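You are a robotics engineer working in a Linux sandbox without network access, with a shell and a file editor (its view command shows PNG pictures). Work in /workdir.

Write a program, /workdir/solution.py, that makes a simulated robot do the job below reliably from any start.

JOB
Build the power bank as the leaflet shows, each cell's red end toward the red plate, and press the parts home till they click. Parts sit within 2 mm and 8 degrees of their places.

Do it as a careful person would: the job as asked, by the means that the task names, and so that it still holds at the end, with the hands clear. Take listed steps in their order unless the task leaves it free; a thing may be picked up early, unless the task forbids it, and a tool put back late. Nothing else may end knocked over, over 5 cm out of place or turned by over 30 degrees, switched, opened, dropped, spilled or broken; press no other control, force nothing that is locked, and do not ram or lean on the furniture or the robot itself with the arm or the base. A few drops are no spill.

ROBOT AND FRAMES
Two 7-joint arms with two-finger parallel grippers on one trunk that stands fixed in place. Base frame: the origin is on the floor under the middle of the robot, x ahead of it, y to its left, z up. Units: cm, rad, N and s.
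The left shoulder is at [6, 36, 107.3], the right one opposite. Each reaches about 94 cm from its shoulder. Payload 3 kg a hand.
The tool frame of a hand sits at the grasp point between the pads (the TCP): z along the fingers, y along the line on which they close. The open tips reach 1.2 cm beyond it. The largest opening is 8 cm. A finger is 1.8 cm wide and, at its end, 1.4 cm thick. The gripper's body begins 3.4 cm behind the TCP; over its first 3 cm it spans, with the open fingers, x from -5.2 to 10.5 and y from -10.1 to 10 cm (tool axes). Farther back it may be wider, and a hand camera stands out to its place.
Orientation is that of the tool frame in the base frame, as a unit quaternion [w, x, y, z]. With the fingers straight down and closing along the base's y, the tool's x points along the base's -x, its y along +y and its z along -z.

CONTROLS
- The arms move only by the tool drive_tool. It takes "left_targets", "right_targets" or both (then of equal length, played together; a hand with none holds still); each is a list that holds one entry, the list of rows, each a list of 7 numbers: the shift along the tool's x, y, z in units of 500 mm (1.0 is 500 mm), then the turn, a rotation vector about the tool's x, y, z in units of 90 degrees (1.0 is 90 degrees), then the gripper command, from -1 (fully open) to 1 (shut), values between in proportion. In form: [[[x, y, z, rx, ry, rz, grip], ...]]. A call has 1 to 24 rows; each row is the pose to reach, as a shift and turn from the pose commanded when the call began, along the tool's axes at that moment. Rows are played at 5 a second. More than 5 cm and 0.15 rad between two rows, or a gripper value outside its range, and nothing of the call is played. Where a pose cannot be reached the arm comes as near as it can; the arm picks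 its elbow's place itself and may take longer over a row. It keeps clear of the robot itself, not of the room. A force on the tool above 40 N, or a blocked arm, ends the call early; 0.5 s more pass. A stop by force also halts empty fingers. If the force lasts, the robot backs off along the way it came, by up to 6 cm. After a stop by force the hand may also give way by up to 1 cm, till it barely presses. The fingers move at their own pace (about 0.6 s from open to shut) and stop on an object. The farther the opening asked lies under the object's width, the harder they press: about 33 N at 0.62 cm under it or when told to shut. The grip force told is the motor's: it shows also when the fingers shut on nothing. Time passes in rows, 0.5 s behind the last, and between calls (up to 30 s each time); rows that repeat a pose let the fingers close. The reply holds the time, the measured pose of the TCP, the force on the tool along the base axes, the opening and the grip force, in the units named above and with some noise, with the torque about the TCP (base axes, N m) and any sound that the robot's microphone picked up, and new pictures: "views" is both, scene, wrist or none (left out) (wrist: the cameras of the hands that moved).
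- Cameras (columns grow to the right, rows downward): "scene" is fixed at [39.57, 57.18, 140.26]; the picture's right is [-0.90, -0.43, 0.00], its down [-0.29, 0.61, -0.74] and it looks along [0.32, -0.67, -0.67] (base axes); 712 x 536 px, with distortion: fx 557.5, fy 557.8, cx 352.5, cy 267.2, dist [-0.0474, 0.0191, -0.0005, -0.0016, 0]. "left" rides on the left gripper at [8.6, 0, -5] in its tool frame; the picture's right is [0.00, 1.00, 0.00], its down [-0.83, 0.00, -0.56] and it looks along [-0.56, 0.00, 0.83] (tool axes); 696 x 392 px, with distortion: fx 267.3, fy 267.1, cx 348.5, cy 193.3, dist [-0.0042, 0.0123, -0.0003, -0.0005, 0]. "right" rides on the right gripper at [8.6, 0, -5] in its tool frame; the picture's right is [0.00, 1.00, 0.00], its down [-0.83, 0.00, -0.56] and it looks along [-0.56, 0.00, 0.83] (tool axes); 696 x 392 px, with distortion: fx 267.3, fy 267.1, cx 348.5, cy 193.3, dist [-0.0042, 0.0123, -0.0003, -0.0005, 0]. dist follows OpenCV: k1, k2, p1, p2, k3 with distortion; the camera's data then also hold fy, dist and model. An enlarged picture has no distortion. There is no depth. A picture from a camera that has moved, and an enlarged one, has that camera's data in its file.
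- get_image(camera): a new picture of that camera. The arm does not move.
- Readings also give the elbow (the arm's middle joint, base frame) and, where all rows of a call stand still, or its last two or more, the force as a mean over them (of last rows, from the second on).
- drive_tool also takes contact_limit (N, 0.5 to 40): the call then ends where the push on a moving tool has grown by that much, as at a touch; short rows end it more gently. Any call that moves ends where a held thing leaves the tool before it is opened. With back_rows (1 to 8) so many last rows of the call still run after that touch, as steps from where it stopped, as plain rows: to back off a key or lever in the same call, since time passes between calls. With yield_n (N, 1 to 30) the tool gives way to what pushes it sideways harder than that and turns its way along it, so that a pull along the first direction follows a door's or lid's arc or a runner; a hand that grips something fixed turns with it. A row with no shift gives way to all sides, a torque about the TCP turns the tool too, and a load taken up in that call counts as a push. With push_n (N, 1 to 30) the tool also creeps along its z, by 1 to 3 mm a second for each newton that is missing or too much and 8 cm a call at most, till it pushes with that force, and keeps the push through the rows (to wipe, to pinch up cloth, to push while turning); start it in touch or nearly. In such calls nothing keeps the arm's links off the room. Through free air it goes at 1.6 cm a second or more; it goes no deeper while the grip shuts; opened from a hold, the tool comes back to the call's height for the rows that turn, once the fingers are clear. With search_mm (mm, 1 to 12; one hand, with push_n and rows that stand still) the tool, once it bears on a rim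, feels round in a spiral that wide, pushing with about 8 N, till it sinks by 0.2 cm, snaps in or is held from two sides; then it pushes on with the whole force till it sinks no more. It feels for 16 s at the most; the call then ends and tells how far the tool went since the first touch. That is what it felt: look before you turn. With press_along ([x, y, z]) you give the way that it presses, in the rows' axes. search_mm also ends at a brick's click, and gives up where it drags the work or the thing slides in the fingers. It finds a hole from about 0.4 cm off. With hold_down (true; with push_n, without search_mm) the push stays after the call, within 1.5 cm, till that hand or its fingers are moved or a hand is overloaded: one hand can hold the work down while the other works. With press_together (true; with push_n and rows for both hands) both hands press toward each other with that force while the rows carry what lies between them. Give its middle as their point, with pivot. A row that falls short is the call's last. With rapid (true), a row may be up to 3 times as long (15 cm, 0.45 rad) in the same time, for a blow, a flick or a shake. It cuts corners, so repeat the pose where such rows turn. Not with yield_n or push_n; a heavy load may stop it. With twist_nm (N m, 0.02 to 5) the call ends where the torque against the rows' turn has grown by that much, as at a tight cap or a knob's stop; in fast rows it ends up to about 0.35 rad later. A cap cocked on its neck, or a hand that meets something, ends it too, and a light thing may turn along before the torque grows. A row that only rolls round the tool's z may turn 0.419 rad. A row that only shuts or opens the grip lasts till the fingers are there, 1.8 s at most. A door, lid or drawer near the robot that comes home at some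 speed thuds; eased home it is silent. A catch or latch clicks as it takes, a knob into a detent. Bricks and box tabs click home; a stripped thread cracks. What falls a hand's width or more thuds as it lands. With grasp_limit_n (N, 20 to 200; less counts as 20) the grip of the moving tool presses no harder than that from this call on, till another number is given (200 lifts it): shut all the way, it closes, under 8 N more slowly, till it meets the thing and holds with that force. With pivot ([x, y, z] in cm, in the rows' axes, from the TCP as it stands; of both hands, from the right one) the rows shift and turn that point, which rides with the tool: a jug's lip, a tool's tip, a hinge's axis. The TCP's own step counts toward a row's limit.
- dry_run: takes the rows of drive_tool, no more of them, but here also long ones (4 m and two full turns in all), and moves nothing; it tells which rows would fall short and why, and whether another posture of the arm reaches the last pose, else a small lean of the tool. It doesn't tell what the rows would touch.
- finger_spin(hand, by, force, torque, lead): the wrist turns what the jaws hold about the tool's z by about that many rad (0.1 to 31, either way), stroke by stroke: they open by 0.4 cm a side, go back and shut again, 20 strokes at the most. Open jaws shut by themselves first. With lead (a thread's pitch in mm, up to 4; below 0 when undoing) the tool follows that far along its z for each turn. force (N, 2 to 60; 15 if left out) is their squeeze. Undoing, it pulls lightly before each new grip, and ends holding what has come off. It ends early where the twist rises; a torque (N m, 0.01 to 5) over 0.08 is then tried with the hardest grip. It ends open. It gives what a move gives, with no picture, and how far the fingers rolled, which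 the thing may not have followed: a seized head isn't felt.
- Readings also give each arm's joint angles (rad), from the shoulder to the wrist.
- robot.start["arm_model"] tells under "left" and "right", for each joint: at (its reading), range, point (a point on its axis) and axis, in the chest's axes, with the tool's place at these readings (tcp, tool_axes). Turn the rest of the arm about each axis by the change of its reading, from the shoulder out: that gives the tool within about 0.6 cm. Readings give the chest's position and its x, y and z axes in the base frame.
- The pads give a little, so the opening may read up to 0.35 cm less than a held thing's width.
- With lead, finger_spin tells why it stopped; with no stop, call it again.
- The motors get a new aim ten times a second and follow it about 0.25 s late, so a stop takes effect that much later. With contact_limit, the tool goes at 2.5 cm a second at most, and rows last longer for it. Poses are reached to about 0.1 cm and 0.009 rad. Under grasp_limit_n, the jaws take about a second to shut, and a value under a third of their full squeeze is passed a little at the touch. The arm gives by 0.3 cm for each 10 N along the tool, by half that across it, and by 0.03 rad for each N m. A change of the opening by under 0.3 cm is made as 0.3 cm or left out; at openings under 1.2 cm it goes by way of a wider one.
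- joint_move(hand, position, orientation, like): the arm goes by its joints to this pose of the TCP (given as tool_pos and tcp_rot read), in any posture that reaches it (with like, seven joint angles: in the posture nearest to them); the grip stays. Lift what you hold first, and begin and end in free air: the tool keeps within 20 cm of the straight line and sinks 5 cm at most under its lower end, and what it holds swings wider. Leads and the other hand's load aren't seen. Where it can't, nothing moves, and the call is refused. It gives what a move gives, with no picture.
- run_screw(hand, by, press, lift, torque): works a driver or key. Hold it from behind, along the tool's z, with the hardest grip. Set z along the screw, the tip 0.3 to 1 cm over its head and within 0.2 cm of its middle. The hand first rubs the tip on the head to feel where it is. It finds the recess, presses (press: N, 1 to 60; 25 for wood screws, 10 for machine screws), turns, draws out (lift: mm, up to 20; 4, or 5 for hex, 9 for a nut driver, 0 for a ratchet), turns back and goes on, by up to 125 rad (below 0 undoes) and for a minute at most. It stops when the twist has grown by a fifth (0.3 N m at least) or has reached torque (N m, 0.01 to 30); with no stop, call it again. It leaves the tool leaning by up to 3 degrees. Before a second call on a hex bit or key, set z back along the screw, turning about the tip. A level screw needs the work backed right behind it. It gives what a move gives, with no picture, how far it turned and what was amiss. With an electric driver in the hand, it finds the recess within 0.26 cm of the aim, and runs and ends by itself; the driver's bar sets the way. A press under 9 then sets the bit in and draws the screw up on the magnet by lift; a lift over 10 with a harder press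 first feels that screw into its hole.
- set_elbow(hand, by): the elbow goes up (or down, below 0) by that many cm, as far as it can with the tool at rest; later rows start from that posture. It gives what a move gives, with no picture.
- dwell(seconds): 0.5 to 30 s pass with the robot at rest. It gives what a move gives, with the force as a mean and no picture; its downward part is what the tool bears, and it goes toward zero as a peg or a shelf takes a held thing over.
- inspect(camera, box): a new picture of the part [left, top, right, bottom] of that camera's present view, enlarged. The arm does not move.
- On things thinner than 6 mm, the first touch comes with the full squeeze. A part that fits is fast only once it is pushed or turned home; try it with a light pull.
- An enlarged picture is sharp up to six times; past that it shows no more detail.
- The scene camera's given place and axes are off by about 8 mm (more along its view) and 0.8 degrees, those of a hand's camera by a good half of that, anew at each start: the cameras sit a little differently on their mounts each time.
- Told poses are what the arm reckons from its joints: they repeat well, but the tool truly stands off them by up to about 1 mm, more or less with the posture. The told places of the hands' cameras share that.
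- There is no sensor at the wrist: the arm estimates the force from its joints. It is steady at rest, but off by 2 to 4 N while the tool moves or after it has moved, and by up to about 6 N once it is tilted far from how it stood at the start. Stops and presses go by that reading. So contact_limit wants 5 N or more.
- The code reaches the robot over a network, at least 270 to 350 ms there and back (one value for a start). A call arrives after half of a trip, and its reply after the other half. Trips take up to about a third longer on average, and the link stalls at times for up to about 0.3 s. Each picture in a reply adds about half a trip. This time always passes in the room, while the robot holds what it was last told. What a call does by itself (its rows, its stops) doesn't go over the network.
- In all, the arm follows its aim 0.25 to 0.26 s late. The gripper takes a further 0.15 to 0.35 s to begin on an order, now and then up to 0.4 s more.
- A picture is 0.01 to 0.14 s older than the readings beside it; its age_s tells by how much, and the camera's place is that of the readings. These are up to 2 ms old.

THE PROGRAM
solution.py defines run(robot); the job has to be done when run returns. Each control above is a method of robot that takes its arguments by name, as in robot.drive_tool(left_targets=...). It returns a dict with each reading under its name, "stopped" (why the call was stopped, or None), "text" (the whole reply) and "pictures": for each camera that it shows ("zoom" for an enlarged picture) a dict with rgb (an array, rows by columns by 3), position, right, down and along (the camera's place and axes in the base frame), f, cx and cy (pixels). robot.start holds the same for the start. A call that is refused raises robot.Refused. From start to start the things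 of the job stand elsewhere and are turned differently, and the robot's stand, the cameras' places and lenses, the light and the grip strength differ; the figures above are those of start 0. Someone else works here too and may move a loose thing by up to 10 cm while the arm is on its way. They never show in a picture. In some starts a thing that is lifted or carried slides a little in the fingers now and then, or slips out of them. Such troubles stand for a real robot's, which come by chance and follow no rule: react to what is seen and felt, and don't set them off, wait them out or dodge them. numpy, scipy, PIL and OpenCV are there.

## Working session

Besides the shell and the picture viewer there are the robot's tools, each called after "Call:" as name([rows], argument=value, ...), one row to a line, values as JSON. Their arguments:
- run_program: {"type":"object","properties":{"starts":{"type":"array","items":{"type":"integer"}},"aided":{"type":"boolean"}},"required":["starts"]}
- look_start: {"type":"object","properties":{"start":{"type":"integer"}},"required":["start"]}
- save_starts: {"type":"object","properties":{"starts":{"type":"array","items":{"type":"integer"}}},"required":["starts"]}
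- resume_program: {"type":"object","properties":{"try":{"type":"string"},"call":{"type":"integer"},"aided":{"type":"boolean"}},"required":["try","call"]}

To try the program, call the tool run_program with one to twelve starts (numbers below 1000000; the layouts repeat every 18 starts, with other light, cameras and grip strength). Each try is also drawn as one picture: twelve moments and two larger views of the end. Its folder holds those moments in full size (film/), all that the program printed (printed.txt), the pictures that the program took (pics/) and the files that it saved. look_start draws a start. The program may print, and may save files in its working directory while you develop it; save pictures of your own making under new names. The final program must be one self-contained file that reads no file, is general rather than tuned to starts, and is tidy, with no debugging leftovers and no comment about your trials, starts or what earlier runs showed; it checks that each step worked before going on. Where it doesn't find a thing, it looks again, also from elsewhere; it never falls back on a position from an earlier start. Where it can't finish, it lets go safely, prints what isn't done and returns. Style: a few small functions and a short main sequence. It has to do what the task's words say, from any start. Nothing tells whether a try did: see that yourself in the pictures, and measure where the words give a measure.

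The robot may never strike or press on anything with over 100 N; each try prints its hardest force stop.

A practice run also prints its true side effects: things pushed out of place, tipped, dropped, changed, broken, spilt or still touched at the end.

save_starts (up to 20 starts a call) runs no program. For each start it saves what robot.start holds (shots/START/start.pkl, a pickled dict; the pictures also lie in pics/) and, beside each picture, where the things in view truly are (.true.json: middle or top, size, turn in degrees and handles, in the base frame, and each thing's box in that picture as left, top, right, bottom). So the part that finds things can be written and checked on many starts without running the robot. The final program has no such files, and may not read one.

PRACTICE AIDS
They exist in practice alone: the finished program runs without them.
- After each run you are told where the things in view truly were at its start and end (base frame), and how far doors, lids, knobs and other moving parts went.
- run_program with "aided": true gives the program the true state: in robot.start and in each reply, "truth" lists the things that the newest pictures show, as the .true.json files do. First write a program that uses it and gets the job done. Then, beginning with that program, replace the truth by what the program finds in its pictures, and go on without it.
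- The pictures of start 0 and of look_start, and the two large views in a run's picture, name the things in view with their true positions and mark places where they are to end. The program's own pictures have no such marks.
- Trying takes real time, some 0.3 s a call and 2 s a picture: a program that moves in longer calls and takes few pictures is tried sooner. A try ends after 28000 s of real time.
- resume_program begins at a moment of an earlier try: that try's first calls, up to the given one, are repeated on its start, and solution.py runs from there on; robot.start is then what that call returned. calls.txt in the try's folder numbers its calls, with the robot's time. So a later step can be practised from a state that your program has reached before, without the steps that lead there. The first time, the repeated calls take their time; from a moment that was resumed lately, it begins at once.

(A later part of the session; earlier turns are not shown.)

Call:
run_program(starts=[41,48,43], aided=true)

```text
start 41: the program ran to its end; ended at 1867 s after 897 calls; force stops 0; side effects: none; picture: runs/016_start41/film.png
truly, at the start (base frame, cm): power bank case middle [62.3, 3.0, 73.8], turned -86.0 degrees; minus plate middle [68.0, 26.9, 74.8], turned -87.0 degrees; plus plate middle [68.2, 22.7, 74.8], turned -87.0 degrees; minus plate middle [68.5, 18.5, 74.8], turned -87.0 degrees; cell cradle middle [52.3, 3.4, 73.9], turned -35.0 degrees; lithium cell middle [72.6, 11.9, 74.3], turned 49.0 degrees; lithium cell middle [55.1, 17.2, 74.7], turned -32.0 degrees; cell cradle middle [54.7, -6.2, 73.9], turned -32.0 degrees; lithium cell middle [66.2, 37.1, 74.3], turned -53.0 degrees; lithium cell middle [48.4, 28.0, 74.7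], turned 109.0 degrees; control board middle [60.5, -14.2, 75.1], turned -83.0 degrees; cell clamp middle [75.2, -4.7, 74.0], turned 105.0 degrees; cell clamp middle [69.7, 3.4, 74.0], turned 49.0 degrees; charge meter middle [59.9, -8.5, 74.1], turned 78.0 degrees; switch block middle [76.1, 3.1, 73.9], turned -79.0 degrees; power bank lid middle [46.4, -16.0, 74.3], turned -87.0 degrees
truly, at the end (base frame, cm): power bank case middle [62.2, 3.0, 73.8], turned -87.0 degrees; minus plate middle [62.5, -2.1, 74.6], turned -86.0 degrees; plus plate middle [62.1, 4.7, 74.6], turned -87.0 degrees; minus plate middle [61.6, 11.6, 74.6], turned -86.0 degrees; cell cradle middle [62.3, 1.3, 74.1], turned -87.0 degrees; lithium cell middle [60.8, 8.0, 74.7], turned -86.0 degrees; lithium cell middle [63.4, 1.4, 74.7], turned 93.0 degrees; cell cradle middle [61.9, 8.2, 74.1], turned -86.0 degrees; lithium cell middle [61.2, 1.2, 74.7], turned 93.0 degrees; lithium cell middle [63.0, 8.2, 74.7], turned -86.0 degrees; control board middle [62.6, -4.2, 74.2], turned -87.0 degrees; cell clamp middle [62.3, 1.3, 75.2], turned 92.0 degrees; cell clamp middle [61.9, 8.2, 75.2], turned 94.0 degrees; charge meter middle [63.2, -3.5, 74.9], turned 94.0 degrees; switch block middle [61.3, -3.6, 74.9], turned -88.0 degrees; power bank lid middle [46.6, -15.9, 74.3], turned -86.0 degrees
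[1867|1202] END fitted 14

start 48: the program ran to its end; ended at 897 s after 430 calls; force stops 0; side effects: none; picture: runs/016_start48/film.png
truly, at the start (base frame, cm): power bank case middle [63.7, -2.9, 73.6], turned -90.0 degrees; minus plate middle [73.0, 19.9, 74.5], turned -90.0 degrees; plus plate middle [73.0, 15.7, 74.5], turned -90.0 degrees; minus plate middle [73.0, 11.5, 74.5], turned -90.0 degrees; cell cradle middle [54.5, 3.1, 73.7], turned 125.0 degrees; lithium cell middle [48.5, 18.2, 74.5], turned -135.0 degrees; lithium cell middle [59.6, 16.2, 74.5], turned -58.0 degrees; cell cradle middle [48.9, -4.5, 73.7], turned -16.0 degrees; lithium cell middle [64.1, 30.5, 74.1], turned 31.0 degrees; lithium cell middle [60.4, 23.7, 74.3], turned 40.0 degrees; control board middle [61.6, -24.1, 74.8], turned -99.0 degrees; cell clamp middle [73.0, -2.3, 73.7], turned 174.0 degrees; cell clamp middle [58.0, -16.0, 73.7], turned -133.0 degrees; charge meter middle [58.9, 9.6, 74.2], turned -127.0 degrees; switch block middle [65.6, -15.3, 73.7], turned -43.0 degrees; power bank lid middle [48.3, -18.7, 74.1], turned -92.0 degrees
truly, at the end (base frame, cm): power bank case middle [63.8, -3.0, 73.6], turned -90.0 degrees; minus plate middle [63.7, -8.1, 74.3], turned -90.0 degrees; plus plate middle [63.8, -1.2, 74.3], turned -90.0 degrees; minus plate middle [63.8, 5.7, 74.3], turned -90.0 degrees; cell cradle middle [63.8, -4.7, 73.9], turned 90.0 degrees; lithium cell middle [64.9, 2.2, 74.4], turned -91.0 degrees; lithium cell middle [59.6, 16.2, 74.5], turned -57.0 degrees; cell cradle middle [63.8, 2.2, 73.9], turned -91.0 degrees; lithium cell middle [64.1, 30.5, 74.1], turned 31.0 degrees; lithium cell middle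 [62.7, 2.2, 74.4], turned -90.0 degrees; control board middle [61.6, -24.1, 74.8], turned -99.0 degrees; cell clamp middle [73.0, -2.3, 73.7], turned 174.0 degrees; cell clamp middle [58.0, -16.0, 73.7], turned -133.0 degrees; charge meter middle [58.9, 9.6, 74.2], turned -124.0 degrees; switch block middle [65.6, -15.3, 73.7], turned -43.0 degrees; power bank lid middle [48.3, -18.7, 74.1], turned -92.0 degrees
[897|629] END fitted 6

start 43: the program ran to its end; ended at 936 s after 466 calls; force stops 0; side effects: none; picture: runs/016_start43/film.png
truly, at the start (base frame, cm): power bank case middle [60.5, -6.1, 75.1], turned -95.0 degrees; minus plate middle [67.5, 18.1, 76.1], turned -92.0 degrees; plus plate middle [67.4, 13.9, 76.1], turned -92.0 degrees; minus plate middle [67.3, 9.7, 76.1], turned -92.0 degrees; cell cradle middle [51.2, -1.4, 75.3], turned 83.0 degrees; lithium cell middle [63.9, 24.6, 75.7], turned -150.0 degrees; lithium cell middle [70.4, 1.1, 75.7], turned 147.0 degrees; cell cradle middle [67.5, -6.5, 75.3], turned -110.0 degrees; lithium cell middle [56.5, 25.5, 75.7], turned 4.0 degrees; lithium cell middle [47.7, 14.8, 76.1], turned 153.0 degrees; control board middle [55.5, -23.1, 76.4], turned -100.0 degrees; cell clamp middle [74.0, -9.0, 75.3], turned 95.0 degrees; cell clamp middle [74.5, -15.8, 75.3], turned 158.0 degrees; charge meter middle [56.5, -1.1, 75.4], turned -91.0 degrees; switch block middle [58.2, -30.5, 75.6], turned -29.0 degrees; power bank lid middle [45.2, -14.8, 75.7], turned -82.0 degrees
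truly, at the end (base frame, cm): power bank case middle [61.0, -6.6, 75.1], turned -96.0 degrees; minus plate middle [67.5, 18.1, 76.1], turned -92.0 degrees; plus plate middle [67.4, 13.9, 76.1], turned -92.0 degrees; minus plate middle [67.3, 9.7, 76.1], turned -92.0 degrees; cell cradle middle [61.6, -1.4, 75.5], turned 85.0 degrees; lithium cell middle [63.9, 24.6, 75.7], turned -150.0 degrees; lithium cell middle [70.4, 1.1, 75.7], turned 147.0 degrees; cell cradle middle [67.5, -6.5, 75.3], turned -110.0 degrees; lithium cell middle [56.5, 25.5, 75.7], turned 4.0 degrees; lithium cell middle [47.7, 14.8, 76.1], turned 153.0 degrees; control board middle [55.5, -23.1, 76.4], turned -100.0 degrees; cell clamp middle [74.0, -9.0, 75.3], turned 95.0 degrees; cell clamp middle [74.5, -15.8, 75.3], turned 158.0 degrees; charge meter middle [56.5, -1.1, 75.4], turned -91.0 degrees; switch block middle [58.2, -30.5, 75.6], turned -29.0 degrees; power bank lid middle [45.2, -14.8, 75.7], turned -82.0 degrees
[936|624] END fitted 0
```

```bash
cd /workdir && cat lg.sh && cat build.sh && wc -l src/*
```

```text
#!/bin/bash
# lg.sh RUN FROM_REGEX [DROP_REGEX] [N]
sed -n "/$2/,\$p" /workdir/runs/*$1/log.txt | grep -v "REPLY.*{'stops so far': '[^']*'} \[\]" | grep -Ev "${3:-XXXX}" | sed 's/ r=\[[^]]*\] F=\[[^]]*\]//; s/^\[[0-9|]*\] *//; s/-0\. /0 /g; s/0\.\([0-9]\)/.\1/g; s/  */ /g; s/\[ /[/g; s/ \]/]/g' | cut -c1-170 | head -${4:-40}
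#!/bin/bash
# build.sh [final | STOP LIMIT]
cd /workdir
if [ "$1" = final ]; then cat src/[a-z]_*.py > solution.py; else (cat src/[a-z]_*.py devtail.py; echo "STOP=${1:-99}; LIMIT=${2:-1500}; RESUME='$3'"; cat <<'X'
import builtins
def print(*a,**k):
    with open('log.txt','a') as f: builtins.print(*a,file=f)
    if 'END' in ' '.join(map(str,a)): builtins.print(*a)
X
) > solution.py; fi
python3 -c "import solution" && wc -l solution.py
  215 src/a_geometry.py
  146 src/b_parts.py
  228 src/c_picture.py
  139 src/d_arm.py
  137 src/e_sight.py
  129 src/f_plan.py
  168 src/g_bench.py
  208 src/h_work.py
 1370 total
```

```bash
cd /workdir && cat src/a_geometry.py src/b_parts.py
```

```text
"""Builds the power bank of the leaflet with two arms and their hand cameras. Lengths in cm, angles in rad."""
import copy
import itertools
from dataclasses import dataclass
from functools import cached_property

import cv2
import numpy as np
from scipy import ndimage
from scipy.spatial.transform import Rotation

PI = np.pi
X, Y, Z = np.eye(3)


# ---------------------------------------------------------------- poses (4 x 4 matrices)

def shift(x=0.0, y=0.0, z=0.0):
    pose = np.eye(4)
    pose[:3, 3] = x, y, z
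    return pose


def turn(rotvec):
    pose = np.eye(4)
    pose[:3, :3] = cv2.Rodrigues(np.asarray(rotvec, float))[0]
    return pose


def inverse(pose):
    return np.linalg.inv(pose)


def apply(pose, points):
    return np.asarray(points, float) @ pose[:3, :3].T + pose[:3, 3]


def rotvec(pose):
    return Rotation.from_matrix(pose[:3, :3]).as_rotvec()


def nudged(pose, change):
    """The pose shifted by change[:3] and turned about its own origin by change[3:], both in the outer frame."""
    result = turn(change[3:6]) @ pose
    result[:3, 3] = pose[:3, 3] + change[:3]
    return result


def distance(pose, other, lever):
    """How far two poses are apart; a turn counts as the arc at that lever."""
    return np.hypot(np.linalg.norm((pose - other)[:3, 3]), lever * np.linalg.norm(rotvec(inverse(pose) @ other)))


def wrapped(angle):
    return (angle + PI) % (2 * PI) - PI


def heading(vector):
    return np.arctan2(vector[1], vector[0])


def unit(vectors):
    return vectors / (np.linalg.norm(vectors, axis=-1, keepdims=True) + 1e-12)


# ---------------------------------------------------------------- shapes

EDGE, WHITE, DARK, RED, ORANGE, YELLOW, GREEN, TEAL, BLUE, NAVY, PURPLE = range(11)


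@dataclass
class Shape:
    """Samples of edges and coloured faces to match in pictures, and the convex solids that can hide them.

    A sample holds: point on the axis of its rounding, tangent, the two face normals, radius, its solid, its colour.
    A solid is a list of planes (normal, offset). A negative radius marks the inner corner of a recess.
    """
    samples: np.ndarray
    solids: list

    def __add__(self, other):
        samples = other.samples.copy()
        samples[samples[:, 13] >= 0, 13] += len(self.solids)
        return Shape(np.vstack([self.samples, samples]), self.solids + other.solids)

    def moved(self, pose):
        samples, back = self.samples.copy(), inverse(pose)
        samples[:, :12] = (samples[:, :12].reshape(-1, 3) @ pose[:3, :3].T).reshape(-1, 12)
        samples[:, :3] += pose[:3, 3]
        return Shape(samples, [planes @ back for planes in self.solids])

    def only(self, keep):
        return Shape(self.samples[keep], self.solids)

    def unpainted(self, where):
        """Without the samples of colour for whose points and normals that function holds."""
        return self.only((self.samples[:, 14] == EDGE) | ~where(self.samples[:, :3].T, self.samples[:, 6:9].T))

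    def see_through(self):
        samples = self.samples.copy()
        samples[:, 13] = -1
        return Shape(samples, [])

    def painted(self, colour, most=np.inf):
        """An even choice of the samples of that colour."""
        rows = np.flatnonzero(self.samples[:, 14] == colour)
        return self.only(rows[np.arange(len(rows)) * 0.618034 % 1 * len(rows) < most])

    def thinned(self, edges, spots):
        """At most so many samples of edges, and so many of each colour."""
        chosen = [self.painted(colour, spots if colour else edges).samples for colour in [EDGE] + self.colours()]
        return Shape(np.vstack(chosen), self.solids)

    def colours(self):
        return sorted(set(self.samples[:, 14].astype(int)) - {EDGE})

    def cloud(self):
        """Points on the surface, for telling how near a gripper comes."""
        centre, first, second, radius = (self.samples[:, k:m] for k, m in ((0, 3), (6, 9), (9, 12), (12, 13)))
        return centre + radius * unit(first + second)

    def hides(self, points, eye, owner=-1):
        """Which points lie behind a solid other than their own."""
        if not self.solids or not len(points):
            return np.zeros(len(points), bool)
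        planes, firsts = np.vstack(self.solids), np.cumsum([0] + [len(each) for each in self.solids[:-1]])
        rate = ((eye - points) @ planes[:, :3].T + 1e-12).astype(np.float32)
        crossing = -(points @ planes[:, :3].T + planes[:, 3] + 0.004).astype(np.float32) / rate
        enter = np.maximum.reduceat(crossing * (rate < 0), firsts, 1).clip(0)
        leave = np.minimum.reduceat(np.where(rate > 0, crossing, 1), firsts, 1).clip(max=1)
        return ((enter < leave) & (np.reshape(owner, (-1, 1)) != np.arange(len(firsts)))).any(1)

    def seen_from(self, eye):
        """Points, tangents and colours of the visible samples, and which of them lie on an outline."""
        centre, tangent, first, second = (self.samples[:, k:k + 3] for k in (0, 3, 6, 9))
        radius, owner, colour = self.samples[:, 12:].T
        sight = unit(eye - centre)
        a, b = (first * sight).sum(1), (second * sight).sum(1)
        outline = (a * b < 0) & (radius >= 0)
        facing = (a * b > 0) & (a + b > 0.45) & (radius < 0.09)
        outward = unit(np.where(outline[:, None], abs(b)[:, None] * first + abs(a)[:, None] * second, first + second))
        points = centre + abs(radius)[:, None] * outward
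        keep = np.flatnonzero(outline | facing)
        keep = keep[~self.hides(points[keep], eye, owner[keep])]
        return points[keep], tangent[keep], colour[keep], outline[keep]


def join(shapes):
    return sum(shapes, Shape(np.zeros((0, 15)), []))


def sample_rows(centre, tangent, first, second, radius=0.0, solid=-1, colour=EDGE):
    return np.hstack([*np.broadcast_arrays(centre, tangent, first, second), np.tile([radius, solid, colour], (len(centre), 1))])


def spread(length, step=0.12):
    """Evenly spaced offsets from the middle of a length."""
    count = int(np.ceil(length / step - 0.1))
    return (np.arange(count) + 0.5 - count / 2) * length / max(count, 1)


def contour(length, width, corner, step=0.12):
    """Points and outward normals round a rectangle with rounded corners."""
    inner = np.array([length / 2 - corner, width / 2 - corner, 0])
    points, normals = [], []
    for side, along in ((X, Y), (Y, -X), (-X, -Y), (-Y, X)):
        for offset in spread(2 * abs(inner @ along), step):
            points.append(inner * side + corner * side + offset * along)
            normals.append(side)
        for offset in spread(corner * PI / 2 if corner > 0.09 else 0, step):
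            normals.append(np.cos(PI / 4 + offset / corner) * side + np.sin(PI / 4 + offset / corner) * along)
            points.append(inner * (side + along) + corner * normals[-1])
    return np.array(points), np.array(normals)


def mark(length, width, level, x=0.0, y=0.0, corner=0.0):
    """An outline on a level face."""
    points, normals = contour(length, width, corner)
    return Shape(sample_rows(points + [x, y, level], np.cross(Z, normals), Z, Z), [])


def paint(colour, length, width, level, x=0.0, y=0.0, facing=Z):
    """A patch of colour on a level face."""
    points = np.array([[x + u, y + v, level] for u in spread(length, 0.45) for v in spread(width, 0.45)])
    return Shape(sample_rows(points, X, facing, facing, colour=colour), [])


def recess(length, width, low, high, x=0.0, y=0.0, corner=0.0):
    """The rim of a hollow and the foot of its walls."""
    points, normals = contour(length, width, corner)
    foot = Shape(sample_rows(points + [x, y, low], np.cross(Z, normals), -normals, Z, -1e-6), [])
    return mark(length, width, high, x, y, corner) + foot


def solid(length, width, low, high, x=0.0, y=0.0, corner=0.0):
    """An upright prism that only hides what is behind it."""
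    inner = np.array([length / 2 - corner, width / 2 - corner, 0])
    sides = [np.cos(a) * X + np.sin(a) * Y for a in np.linspace(0, 2 * PI, 16 if corner > 0.2 else 4, endpoint=False)]
    planes = [[*side, -abs(side) @ inner - corner] for side in sides] + [[*Z, -high], [*-Z, low]]
    return Shape(np.zeros((0, 15)), [np.array(planes)]).moved(shift(x, y))


def block(colour, length, width, low, high, x=0.0, y=0.0, corner=0.0, bevel=0.02, foot=0.0):
    """An upright prism with rounded corners and rims; foot is a larger rounding of its lower rim."""
    corner = max(corner, bevel)
    points, normals = contour(length, width, corner)
    rows = [sample_rows(points - radius * (normals + cap) + level * Z, np.cross(Z, normals), normals, cap, radius, 0)
            for level, cap, radius in ((high, Z, bevel), (low, -Z, max(foot, bevel)))]
    inner, middle = np.array([length / 2 - corner, width / 2 - corner, 0]), (low + high) / 2
    heights = middle + spread(high - low - 2 * bevel)
    rows += [sample_rows(inner * (a + b) + heights[:, None] * Z, Z, a, b, corner, 0) for a in (X, -X) for b in (Y, -Y)]
    points, normals = contour(length, width, corner, 0.45)
    rows += [sample_rows(points + (middle + up) * Z, Z, normals, normals, 0, 0, colour) for up in spread(high - low, 0.45)]
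    caps = join(paint(colour, length - 0.6 * corner, width - 0.6 * corner, level, facing=cap) for level, cap in ((high, Z), (low, -Z)))
    return (Shape(np.vstack(rows), solid(length, width, low, high, corner=corner).solids) + caps).moved(shift(x, y))


# ---------------------------------------------------------------- the kit

SIGNS = (-1, 1)
SLOTS = (-8.65, -1.8, 5.05)
BAYS = (-5.225, 1.625)


def on_top(_, normal):
    return normal[2] > 0.5


def case_shape():
    shell = block(WHITE, 18.4, 5, 0, 0.8, corner=0.4, bevel=0, foot=0.08)
    shapes = [shell.unpainted(on_top).see_through(), recess(18, 4.6, 0.35, 0.8, corner=0.2)]
    shapes += [solid(18.2, 4.8, 0.1, 0.2), paint(WHITE, 18, 4.4, 0.3), recess(3.26, 4.06, 0.2, 0.35, 7.2)]
    shapes += [solid(17.8, 0.17, 0.2, 0.79, y=2.4 * k) + solid(0.17, 4.4, 0.2, 0.79, x=9.1 * k) for k in SIGNS]
    shapes += [bay.only(abs(bay.samples[:, 4]) > 0.9) for x in BAYS for bay in [recess(4.06, 4.6, 0.2, 0.35, x)]]
    for x, y in itertools.product((-2.5, -1.1), (-1.1, 1.1)):
        shapes += [mark(0.6, 0.14, 0.35, x, y), mark(0.14, 0.6, 0.35, x, y), paint(RED, 0.1, 0.1, 0.35, x, y)]
    for x in SLOTS:
        shapes += [block(WHITE, 0.2, 0.3, 0.35, 0.76, x + 0.25 * k, y, bevel=0) for k in SIGNS for y in (-2.1, 0, 2.1)]
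        shapes += [recess(0.3, 4.32, 0.2, 0.35, x)]
    return join(shapes)


def cradle_shape(length=4.0, width=4.46, height=1.07, floor=0.15, wall=0.18, rib=0.28):
    walls = [block(DARK, length, thick, floor, height, y=k * (width - wall) / 2, bevel=0.04)
             for k, thick in ((-1, wall), (0, rib), (1, wall))]
    return join(walls) + block(DARK, length, width, 0, floor, foot=0.14)


def plate_shape(colour, thick=0.24, width=4.26, height=1.9, disc=0.9, level=1.07):
    body = block(colour, thick, width, 0, height, bevel=0.05)
    body = body.unpainted(lambda point, _: (point[2] < 0.65) | (np.hypot(abs(point[1]) - 1.1, point[2] - level) < 0.55))
    discs = join(mark(disc, disc, thick / 2, 0, 1.1 * k, disc / 2) for k in SIGNS)
    return body + join(discs.moved(shift(z=level) @ turn(k * PI / 2 * Y)) for k in SIGNS)


def cell_shape(across=1.84, half=3.22, band=0.77, nub=0.75, rounding=0.14):
    body = block(PURPLE, across, across, -half, half - band, corner=across / 2, bevel=0, foot=rounding)
    tip = block(DARK, nub, nub, half, half + 0.06, corner=nub / 2).painted(EDGE)
    ends = block(RED, across, across, -half, band - half, corner=across / 2, bevel=0, foot=rounding) + mark(1.3, 1.3, half, corner=0.65)
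    return (body + tip + ends.moved(turn(PI * X))).moved(shift(-0.03) @ turn(PI / 2 * Y))


def clamp_shape(length=1.4, width=4.46, height=1.11, top=0.15, leg=0.18):
    legs = join(block(YELLOW, length, leg, 0, height - top, y=k * (width - leg) / 2, bevel=0.03) for k in SIGNS)
    return legs + block(YELLOW, length, width, height - top, height, bevel=0.03)


def board_shape(length=3.2, width=4.0, top=0.46, frame=0.62, height=1.09):
    ports = join(block(WHITE, 1.3, 1.3, top, height, 0.95, y, bevel=0.04) for y in SIGNS)
    sockets = recess(1.36, 2.26, top, frame, -0.7, 0.6) + recess(1.06, 1.06, top, frame, -0.7, -1.3)
    rim = block(DARK, 1.8, width, top, frame, -0.7, corner=0.11, bevel=0).painted(EDGE).see_through()
    base = block(GREEN, length, width, 0, top, corner=0.11, bevel=0.03, foot=0.12).unpainted(on_top)
    patches = [paint(GREEN, 1, 2, top, -0.7, 0.6), paint(GREEN, 0.7, 0.7, top, -0.7, -1.3), paint(DARK, 1.6, 0.1, frame, -0.7, -0.65),
               paint(DARK, 0.1, 3.7, frame, -1.49), paint(DARK, 0.1, 3.7, frame, 0.08)]
    return ports.unpainted(lambda _, normal: normal[2] < 0.5) + sockets + rim + base + join(patches)


def switch_shape(side=1.0, body=1.22, knob=0.5, height=1.61, bevel=0.07):
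    return block(BLUE, side, side, 0, body, bevel=bevel) + block(DARK, knob, knob, body, height, corner=knob / 2)


def meter_shape(length=1.3, width=2.2, height=1.6):
    body = block(WHITE, length, width, 0, height, corner=0.07, bevel=0.04, foot=0.12)
    display = mark(length - 0.1, width - 0.1, height) + join(paint(DARK, 1, 0.1, height, y=y) for y in (-0.92, 0, 0.92))
    return body.unpainted(on_top) + display


def lid_shape(height=1.84, bevel=0.1):
    hollows = [recess(1.66, 2.56, height - 0.1, height, 6.5, 0.7), mark(1.2, 1.9, height - 0.1, 6.5, 0.7),
               recess(1.26, 1.26, height - 0.1, height, 6.5, -1.5, 0.63), mark(0.6, 0.6, height - 0.1, 6.5, -1.5, 0.3)]
    shell = block(TEAL, 18.4, 5, 0, height, corner=0.4, bevel=bevel)
    return shell.see_through() + join(hollows) + solid(18.1, 4.7, 0.1, height - 0.11, corner=0.4)


def finger_shape(opening):
    """The two fingers in the tool's frame, with edges on their tips only."""
    tip = block(DARK, 1.76, 3, 0, 0.95, y=-0.3, corner=0.4, bevel=0) + block(WHITE, 1.76, 3, 0.95, 1.44, y=-0.3, corner=0.4, bevel=0)
    heel = block(DARK, 1.76, 0.5, 0, 0.83, y=-0.275, bevel=0)
    tip = Shape(tip.samples[tip.samples[:, 1] > -0.525], [np.vstack([planes, [0, -1, 0, -0.525]]) for planes in tip.solids])
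    finger = tip + heel.only(heel.samples[:, 1] < -0.515) + solid(1.76, 3, 0.84, 2.5, y=-2.03)
    return join(finger.moved(turn(angle * Z) @ turn(PI / 2 * X) @ shift(z=opening / 2)) for angle in (0, PI))


@dataclass
class Faces:
    """Two opposite faces to grip: the way from one to the other, and the box that they bound."""
    axis: int
    size: tuple
    middle: tuple = (0, 0, 0)
    cost: float = 0.0


class Kind:
    """A kind of part. Its frame is in its middle; seats are given by the middle of its underside in the case's frame."""

    def __init__(self, name, shape, seats, faces, spin=(Z, 1), drop=0.0, clicks=False):
        cloud = shape.cloud()
        self.name, self.faces, self.drop, self.clicks, self.size = name, faces, drop, clicks, np.ptp(cloud, axis=0)
        self.shape = shape.moved(shift(z=self.size[2] / 2 - cloud[:, 2].max()))
        self.cloud = self.shape.cloud()
        self.seats = [shift(x, y, z + self.size[2] / 2 - 0.4) @ turn(yaw * Z) for x, y, z, yaw in seats]
        self.twins = [turn(spin[0] * 2 * PI * k / spin[1]) for k in range(spin[1])]
        self.radius = np.linalg.norm(self.size) / 2

    @cached_property
    def rests(self):
        """All the ways it can lie on a level, upright ones first, as poses over the origin."""
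        found, count = [], 12 * int(1 + np.sqrt(self.radius) * 2.2)
        for tip in [turn(angle * axis) for angle, axis in ((0, X), (PI / 2, X), (-PI / 2, X), (PI / 2, Y), (-PI / 2, Y), (PI, X))]:
            height = abs(tip[2, :3]) @ self.size
            steady = height < min(2.9, 4 * min(self.size)) and (tip[2, 2] > 0.5 or self.radius < 4.5)
            for yaw in np.arange(count * steady) * 2 * PI / count:
                pose = shift(z=height / 2) @ turn(yaw * Z) @ tip
                if not found or min(np.abs(np.array(found) - pose @ twin).max((1, 2)).min() for twin in self.twins) > 0.01:
                    found.append(pose)
        return found


PLATE_FACES = [Faces(0, (0.24, 4.26, 1.9)), Faces(1, (0.24, 4.26, 1.9), cost=3)]
CASE = Kind("case", case_shape(), [(0, 0, 0, 0)], [Faces(1, (16, 5, 0.8))])
CRADLE = Kind("cradle", cradle_shape(), [(x, 0, 0.2, 0) for x in BAYS],
              [Faces(1, (4, 4.46, 1.07)), Faces(1, (4, 0.28, 1.07), cost=1), Faces(0, (4, 0.28, 1.07), cost=2)], (Z, 2))
MINUS = Kind("minus plate", plate_shape(DARK), [(x, 0, 0.2, 0) for x in SLOTS[::2]], PLATE_FACES, (Z, 2))
PLUS = Kind("plus plate", plate_shape(RED), [(SLOTS[1], 0, 0.2, 0)], PLATE_FACES, (Z, 2))
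RACK = Kind("plates", join(plate_shape(colour).moved(shift(x)) for colour, x in ((DARK, -4.2), (RED, 0), (DARK, 4.2))), [], [], (Z, 2))
CELL = Kind("cell", cell_shape(), [(x, 1.1 * k, 0.35, yaw) for x, yaw in zip(BAYS, (0, PI)) for k in SIGNS],
            [Faces(0, (6.5, 1.2, 1.5)), Faces(1, (6, 1.84, 0.5))], (X, 24), drop=1.4)
CLAMP = Kind("clamp", clamp_shape(), [(x, 0, 1.27, 0) for x in BAYS],
             [Faces(1, (1.4, 4.46, 1.11)), Faces(0, (1.4, 4.46, 1.11), cost=2)], (Z, 2), clicks=True)
BOARD = Kind("board", board_shape(), [(7.2, 0, 0.2, 0)],
             [Faces(1, (1.3, 3.3, 0.63), (0.95, 0, 0.23)), Faces(1, (3.2, 4, 0.5), (0, 0, -0.3), 2), Faces(0, (3.2, 4, 1.09), cost=2)])
SWITCH = Kind("switch", switch_shape(), [(6.5, -1.3, 0.66, 0)],
              [Faces(1, (1, 1, 1.22), (0, 0, -0.2)), Faces(2, (0.5, 0.5, 1.61), cost=2)], (Z, 4), drop=0.1, clicks=True)
METER = Kind("meter", meter_shape(), [(6.5, 0.6, 0.66, 0)], [Faces(axis, (1.3, 2.2, 1.6)) for axis in range(3)], (Z, 2), drop=0.4, clicks=True)
LID = Kind("lid", lid_shape(), [(0, 0, 0.8, 0)], [Faces(1, (16, 5, 1.84))], clicks=True)
WINDOW = Kind("window", block(NAVY, 1.6, 2.5, 0, 0.25, corner=0.1, bevel=0.04), [(6.5, 0.7, 2.54, 0)],
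              [Faces(axis, (1.6, 2.5, 0.25)) for axis in range(2)], (Z, 2), drop=0.2, clicks=True)
BUTTON = Kind("button", block(ORANGE, 1.2, 1.2, 0, 0.35, corner=0.6, bevel=0.03), [(6.5, -1.5, 2.54, 0)],
              [Faces(1, (0.8, 1.2, 0.35))], (Z, 12), drop=0.2, clicks=True)
STEPS = (CRADLE, MINUS, PLUS, CELL, CLAMP, BOARD, SWITCH, METER, LID, WINDOW, BUTTON)
STANDS = {RACK: 0.4, BOARD: 1.1, WINDOW: 1.1, BUTTON: 1.1}  # how high their holders carry them
```

```bash
cd /workdir && cat src/h_work.py devtail.py
```

```text
# ---------------------------------------------------------------- handling

IN_HAND = (0.1, 0.1, 0.03, 0.03, 0.03, 0.03)
ON_TABLE = (0.2, 0.2, 0.03, 0.002, 0.002, 0.03)


def examine(bench, thing):
    """Takes a close look at a candidate and corrects its pose; strikes it off if it is not there."""
    arm = min(bench.arms, key=lambda arm: np.linalg.norm(thing.place - arm.shoulder) + 0.2 * distance(arm.pose(), thing.pose, 0))
    pictures, kind = bench.look(arm, thing), thing.kind
    foot, as_seen = thing.place * (1, 1, 0) + bench.level * Z, shift(*-thing.place) @ thing.pose
    best = identify(pictures, kind, thing.place, 1.0, [as_seen])
    for height in dict.fromkeys((STANDS.get(kind, 0), 0.4, 0, 1.1, 2)):
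        best = max(best, *(identify(views, kind, foot + height * Z, 2.0) for views in (pictures, pictures[::-1])))
        if best.score > 0.65:
            break
    thing.pose, thing.score = best.pose, best.score
    if best.score < 0.45:
        strike_off(bench, thing)
    return best.score >= 0.45


def strike_off(bench, thing):
    bench.candidates[thing.kind].remove(thing)
    thing.score = -thing.score


def next_thing(bench, kind):
    """The part to take next: one of that kind, unless another lies in it or in the case."""
    for _ in range(3):
        things = bench.candidates[kind][:1]
        things = [other for under in [bench.case] + things for other in bench.loose()
                  if other.kind.radius < under.kind.radius and under.spans(other.place)] + things
        if things and examine(bench, things[0]):
            return things[0]
    raise Trouble(f"no {kind.name} was found")


def pick(bench, move):
    arm, thing = move.arm, move.thing
    arm.opening = min(move.width + 2.5, 8)
    bench.travel(arm, shift(z=2.5) @ thing.pose @ move.grasp)
    seen = match([arm.photo(around(thing.cloud, 1))], thing.kind, thing.pose, ON_TABLE)
    if seen.score < 0.35:
        raise Trouble(f"the {thing.kind.name} is not where it was")
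    thing.pose, arm.opening = seen.pose, move.width + PLAY
    tool = thing.pose @ move.grasp
    arm.move(shift(z=1.8) @ tool, rest=3)
    if arm.feel(tool, 0.3) > 0.2:
        arm.shunned.append(tool)
        raise Trouble(f"something is in the way of the {thing.kind.name}")
    if thing.cloud[:, 2].max() < min(bench.level + 0.95, thing.cloud[:, 2].min() + 0.45):
        arm.feel(shift(z=-0.6) @ tool, 0.1)  # a flat thing is taken with the fingertips on the table
    else:
        arm.settle(tool, 0.09)
    move.grasp = inverse(thing.pose) @ arm.pose()
    arm.grip(0)
    check_hold(move)
    arm.rise(2, 0.6)


def check_hold(move):
    if abs(move.arm.read("finger_gap") - move.width + 0.1) > 0.3:
        raise Trouble(f"the {move.thing.kind.name} is not in the hand")


def sight_held(move):
    """Measures anew how the part sits in the hand; gives a picture in which it counts as a cover."""
    arm, kind = move.arm, move.thing.kind
    check_hold(move)
    held = Thing(kind, arm.pose() @ inverse(move.grasp))
    picture = arm.photo(np.vstack([around(held.cloud, 0.5), around(apply(move.goal, kind.cloud), 2)]))
    slides = {slide: match([picture], kind, shift(z=-slide) @ held.pose, IN_HAND, 0.2) for slide in np.arange(0, 1.1, 0.13)}
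    held = slides[max(slides, key=lambda z: slides[z].score - np.linalg.norm((slides[z].place - held.place)[:2]) - 0.08 * (z > 0))]
    if held.score < 0.5:
        held = max(held, identify([picture], kind, held.place, 1.0, [shift(*-held.place) @ held.pose]))
    if held.score < 0.35:
        raise Trouble(f"the {kind.name} has slipped")
    move.grasp = inverse(held.pose) @ arm.pose()
    return picture.behind(kind.shape, held.pose)


def insert(bench, move):
    """Lines the held part up over its seat by sight and lowers it in."""
    arm, seat = move.arm, inverse(bench.case.pose) @ move.goal
    goal = Thing(move.thing.kind, move.goal)
    entry = max(point[2] for thing in bench.assembly() for point in thing.cloud[::3] if goal.spans(point, 0.2)) - goal.cloud[:, 2].min()
    entry = max(entry, move.drop) + 0.25

    def tool_at(height):
        return shift(z=height) @ bench.case.pose @ seat @ move.grasp

    bench.travel(arm, tool_at(entry + 2.5))
    bench.track_case([sight_held(move)], ON_TABLE)
    for _ in range(4):
        arm.move(tool_at(entry), 1.0, rest=4)
        bench.track_case([sight_held(move)], ON_TABLE, 0.15)
        arm.settle(tool_at(entry))
        if arm.lower(tool_at(move.drop)) < 0.3:
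            return arm.settle(tool_at(move.drop), 0.05 if move.drop else 1)
    raise Trouble(f"the {goal.kind.name} does not go into its seat")


def release(move):
    move.arm.grip(move.width + PLAY)
    move.arm.rise(3)


def lay_down(bench, move, goal):
    bench.travel(move.arm, shift(z=1.5) @ goal @ move.grasp, rest=2)
    move.arm.lower(goal @ move.grasp)
    move.thing.pose = goal


def bring(bench, kind, seat):
    """Moves one part: into the seat if one grasp can do that, else to a free spot. Gives the arm if it is in the seat."""
    thing = next_thing(bench, kind)
    obstacles = bench.obstacles(thing)
    direct = thing.kind is kind and plan_move(bench.arms, thing, seatings(kind, bench.case.pose @ seat), obstacles, kind.drop)
    move = direct or plan_move(bench.arms, thing, set_downs(thing.kind, bench.free_spots(thing)), obstacles, 0.3)
    if not move:
        raise Trouble(f"there is no room to take the {thing.kind.name}")
    pick(bench, move)
    try:
        if direct:
            insert(bench, move)
            thing.pose = bench.case.pose @ seat
        else:
            lay_down(bench, move, shift(z=move.drop + 0.05) @ move.goal)
            check_hold(move)
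    except Trouble:
        if abs(move.arm.read("finger_gap") - move.width) < 0.4:
            lay_down(bench, move, thing.pose)
        raise
    finally:
        release(move)
    return direct and move


def seated(bench, arm, kind, seat, tolerance):
    """Whether two close pictures show a part of that kind in the seat."""
    pictures = bench.look(arm, Thing(kind, bench.case.pose @ seat))
    bench.fitted.append((kind, seat))
    try:
        bench.track_case(pictures, ON_TABLE)
    finally:
        bench.fitted.pop()
    pictures = [picture.behind(bench.assembly_shape(), bench.case.pose) for picture in pictures]
    seen = match(pictures, kind, bench.case.pose @ seat, FREE, 0.2)
    return seen.score > 0.4 and distance(seen.pose, bench.case.pose @ seat, kind.radius / 2) < tolerance


def press_home(bench, kind, seat):
    """Presses on the part with the shut fingers if they meet it at the right height; gives the arm that did it."""
    top = bench.case.pose @ seat @ shift(z=kind.size[2] / 2 + 1.2)
    ways = [(arm, top @ turn(quarter * PI / 2 * Z) @ DOWN, quarter % 2) for arm in bench.arms for quarter in range(4)]
    arm, tool, _ = min(ways, key=lambda way: way[0].strain(way[1]) + 0.02 * distance(way[0].pose(), way[1], 8) + 0.5 * way[2]
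                       + 50 * (not bench.clear_of_leaflet(way[1])))
    arm.opening = 0.0
    bench.travel(arm, shift(z=2) @ tool, rest=2)
    arm.settle(shift(z=2) @ tool, 0.1)
    arm.feel(shift(z=0.5) @ tool, 0.4)
    if abs(arm.feel(shift(z=-0.7) @ tool) - 0.7) < 0.45:
        arm.press(33 if kind.clicks else 15)
    arm.rise(3)
    return arm


def fit_part(bench, kind, seat):
    for _ in range(5):
        if move := bring(bench, kind, seat):
            if seated(bench, press_home(bench, kind, seat), kind, seat, 0.17):
                strike_off(bench, move.thing)
                bench.fitted.append((kind, seat))
                return
    raise Trouble(f"the {kind.name} is not in its seat")


def persist(bench, step, *arguments):
    """Does a step; after a trouble it lifts the hands, looks over the table again and tries anew."""
    for attempt in range(6):
        try:
            if attempt and step is fit_part:
                bench.survey()
            return step(bench, *arguments)
        except (Trouble, bench.robot.Refused) as trouble:
            print(f"Trying again: {trouble}")
            for arm in bench.arms:
                arm.play(arm.line(arm.pose(), shift(z=max(bench.level + 8 - arm.pose()[2, 3], 0)) @ arm.pose(), 1.5))
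                arm.opening = 8.0
    raise Trouble("too many tries")


def run(robot):
    bench = Bench(robot)
    try:
        persist(bench, Bench.calibrate)
        persist(bench, Bench.survey)
        for kind in STEPS:
            for seat in kind.seats:
                persist(bench, fit_part, kind, seat)
        print("The power bank is built.")
    except Trouble:
        print("Not done: " + ", ".join(f"{bench.missing(kind)} x {kind.name}" for kind in STEPS if bench.missing(kind)))
    for arm in bench.arms:
        bench.travel(arm, arm.home)

# ======== dev instrumentation
import json,time,sys,pickle,os
np.set_printoptions(precision=2,suppress=True,linewidth=200)
_G=dict(n=0,t0=time.time(),sim=0,truth=[],bench=None,depth=0)
def log(*a): print(f"[{_G['sim']:.0f}|{time.time()-_G['t0']:.0f}]",*a,flush=True)
class _Rob:
    def __init__(s,r): s.r=r; s.start=r.start; s.Refused=r.Refused; s.n=0
    def __getattr__(s,k):
        def f(**kw):
            s.n+=1; _G['call']=s.n
            rep=getattr(s.r,k)(**kw)
            _G['sim']=rep.get('time_s',_G['sim'])
            _G.get('F',[]).append(rep)
            if rep.get('truth'): _G['truth']=rep['truth']
            if k not in('inspect','get_image'):
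                ex={q:v for q,v in rep.items() if q not in s.start and q not in('text','stopped','pictures','truth') and 'joints allow' not in q and 'mean force' not in q and 'stop' not in q}
                ln=[l for l in rep['text'].split('\n') if l.split(':')[0] not in rep]
                if ex or (rep['stopped'] and 'as was asked' not in rep['stopped']) or ln: log('   REPLY',s.n,str(rep['stopped'])[:80],ex,ln)
            return rep
        return f
def _err(a,b):
    d=inverse(a)@b; return f"d={d[:3,3]} r={np.degrees(rotvec(d)).round(1)}"
_photo=Arm.photo
def _ph(self,*a,**k):
    p=_photo(self,*a,**k); _G['n']+=1; p.id=_G['n']; T=p.told
    cv2.imwrite(f'p{p.id:03}.png',np.clip(p.rgb*self.white+.5,0,255).astype(np.uint8)[:,:,::-1])
    json.dump(dict(position=T[:3,3].tolist(),right=T[:3,0].tolist(),down=T[:3,1].tolist(),along=T[:3,2].tolist(),f=p.focal,cx=p.centre[0],cy=p.centre[1],tool=self.pose().tolist(),gap=float(self.read('finger_gap')),corr=self.correction.tolist(),white=np.array(self.white).tolist(),truth=_G['truth'],call=_G['call']),open(f'p{p.id:03}.json','w'))
    return p
Arm.photo=_ph
def _rec(tag,pics,kind,before,after,score):
    b=_G['bench']
    with open('fits.jsonl','a') as f: f.write(json.dumps(dict(tag=tag,pics=[p.id for p in pics],kind=kind,before=before.tolist(),pose=after.tolist(),score=float(score),case=b.case.pose.tolist(),fitted=[(k.name,s.tolist()) for k,s in b.fitted]))+'\n')
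    c=[t['centre'] for t in _G['truth'] if np.linalg.norm(np.array(t['centre'])-after[:3,3])<1 and kind.split()[0] in t['name']]
    log(f"  {tag} {kind} p{[p.id for p in pics]} s={score:.2f} dw={(after-before)[:3,3]} r={np.degrees(rotvec(inverse(before)@after)).round(1)}",f"true_err={after[:3,3]-c[0]}" if c else '')
_match=match
def match(pictures,kind,pose,*a,**k):
    t=_match(pictures,kind,pose,*a,**k); who=sys._getframe(1).f_code.co_name
    if who not in('identify',): _rec(who,pictures,kind.name,pose,t.pose,t.score)
    return t
_track=Bench.track_case
def _tc(self,pictures,*a,**k):
    b=self.case.pose
    try: return _track(self,pictures,*a,**k)
    finally: _rec('track',pictures,'case',b,self.case.pose,edge_support(pictures[-1],self.assembly_shape(),self.case.pose))
Bench.track_case=_tc
_look=Bench.look
def _lk(self,*a,**k):
    _G['look']=_look(self,*a,**k); return _G['look']
Bench.look=_lk
_examine=examine
def examine(bench,thing,*a):
    b=thing.pose; s=thing.score; ok=_examine(bench,thing,*a); _rec(f'examine({s:.2f}) up={thing.pose[2,:3]}',_G['look'],thing.kind.name,b,thing.pose,thing.score); return ok
_plan=plan_move
def plan_move(arms,thing,*a):
    t=time.time(); m=_plan(arms,thing,*a)
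    if m:
        A,B=thing.pose@m.grasp,m.goal@m.grasp
        log(f"  plan {thing.kind.name} at {thing.place} {m.arm.name} cost={m.cost:.1f} w={m.width} g={m.grasp[:3,3]} pitch={np.degrees(np.arcsin([A[2,0],B[2,0]])).round()} drop={m.drop:.1f} goal={m.goal[:3,3]} up={m.goal[2,2]:.2f} ({time.time()-t:.1f}s)")
    else: log(f"  plan {thing.kind.name} at {thing.place} none ({time.time()-t:.1f}s)")
    return m
_feel=Arm.feel
def _fl(self,goal,*a,**k):
    e0=(self.pose()-goal)[:3,3]; r=_feel(self,goal,*a,**k); log(f"  feel {sys._getframe(1).f_code.co_name} #{_G['call']} from {e0} end {(self.pose()-goal)[:3,3]} r={np.degrees(rotvec(inverse(goal)@self.pose())).round(1)} F={self.read('contact_force')} gap={self.read('finger_gap')}"); return r
Arm.feel=_fl
_press=Arm.press
def _pr(self,*a):
    p=self.pose(); _G['F']=[]; r=_press(self,*a); log(f"  press #{_G['call']} F={[f[self.name+'_contact_force'][2] for f in _G.pop('F')]} moved {(self.pose()-p)[:3,3]}"); return r
Arm.press=_pr
_survey=Bench.survey
def _sv(self):
    _survey(self); log('SURVEY p',_G['n'],'level',round(self.level,2),'case',self.case.place,' | '.join(k.name+' '+' '.join(f'{t.score:.2f}@{t.place[0]:.0f},{t.place[1]:.0f}' for t in v[:self.missing(k)+1]) for k,v in self.candidates.items()))
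Bench.survey=_sv
_fit=fit_part
def fit_part(bench,kind,seat):
    log('PART',kind.name,len(bench.fitted),'call',_G['call'])
    _save(bench)
    if len(bench.fitted)>=STOP or time.time()-_G['t0']>LIMIT: raise SystemError('dev stop')
    return _fit(bench,kind,seat)
_K={k.name:k for k in STEPS+(CASE,)}
class _P(pickle.Pickler):
    def persistent_id(s,o): return o.name if isinstance(o,Kind) else 'robot' if isinstance(o,_Rob) else 'Thing' if o is Thing else None
class _U(pickle.Unpickler):
    def persistent_load(s,i): return Thing if i=='Thing' else _K.get(i)
def _save(b):
    _P(open(f"b{_G['call']}.pkl",'wb')).dump((dict(vars(b),arms=[{k:v for k,v in vars(a).items() if k in('correction','white','opening','shunned')} for a in b.arms]),_G['n']))
def _resume(robot,path):
    b=Bench(robot); d,_G['n']=_U(open(path,'rb')).load()
    for a,v in zip(b.arms,d.pop('arms')): vars(a).update(v)
    d.pop('robot'); vars(b).update(d); todo=[(k,s) for k in STEPS for s in k.seats][len(b.fitted):]
    try:
        for k,s in todo: persist(b,fit_part,k,s)
    except Trouble as e: log(e)
    for a in b.arms: b.travel(a,a.home)
_init=Bench.__init__
def _in(self,r): _init(self,r); _G['bench']=self
Bench.__init__=_in
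_run=run
def run(robot):
    try: _resume(_Rob(robot),RESUME) if RESUME else _run(_Rob(robot))
    except SystemError as e: log(e)
    log('END fitted',len(_G['bench'].fitted))
```

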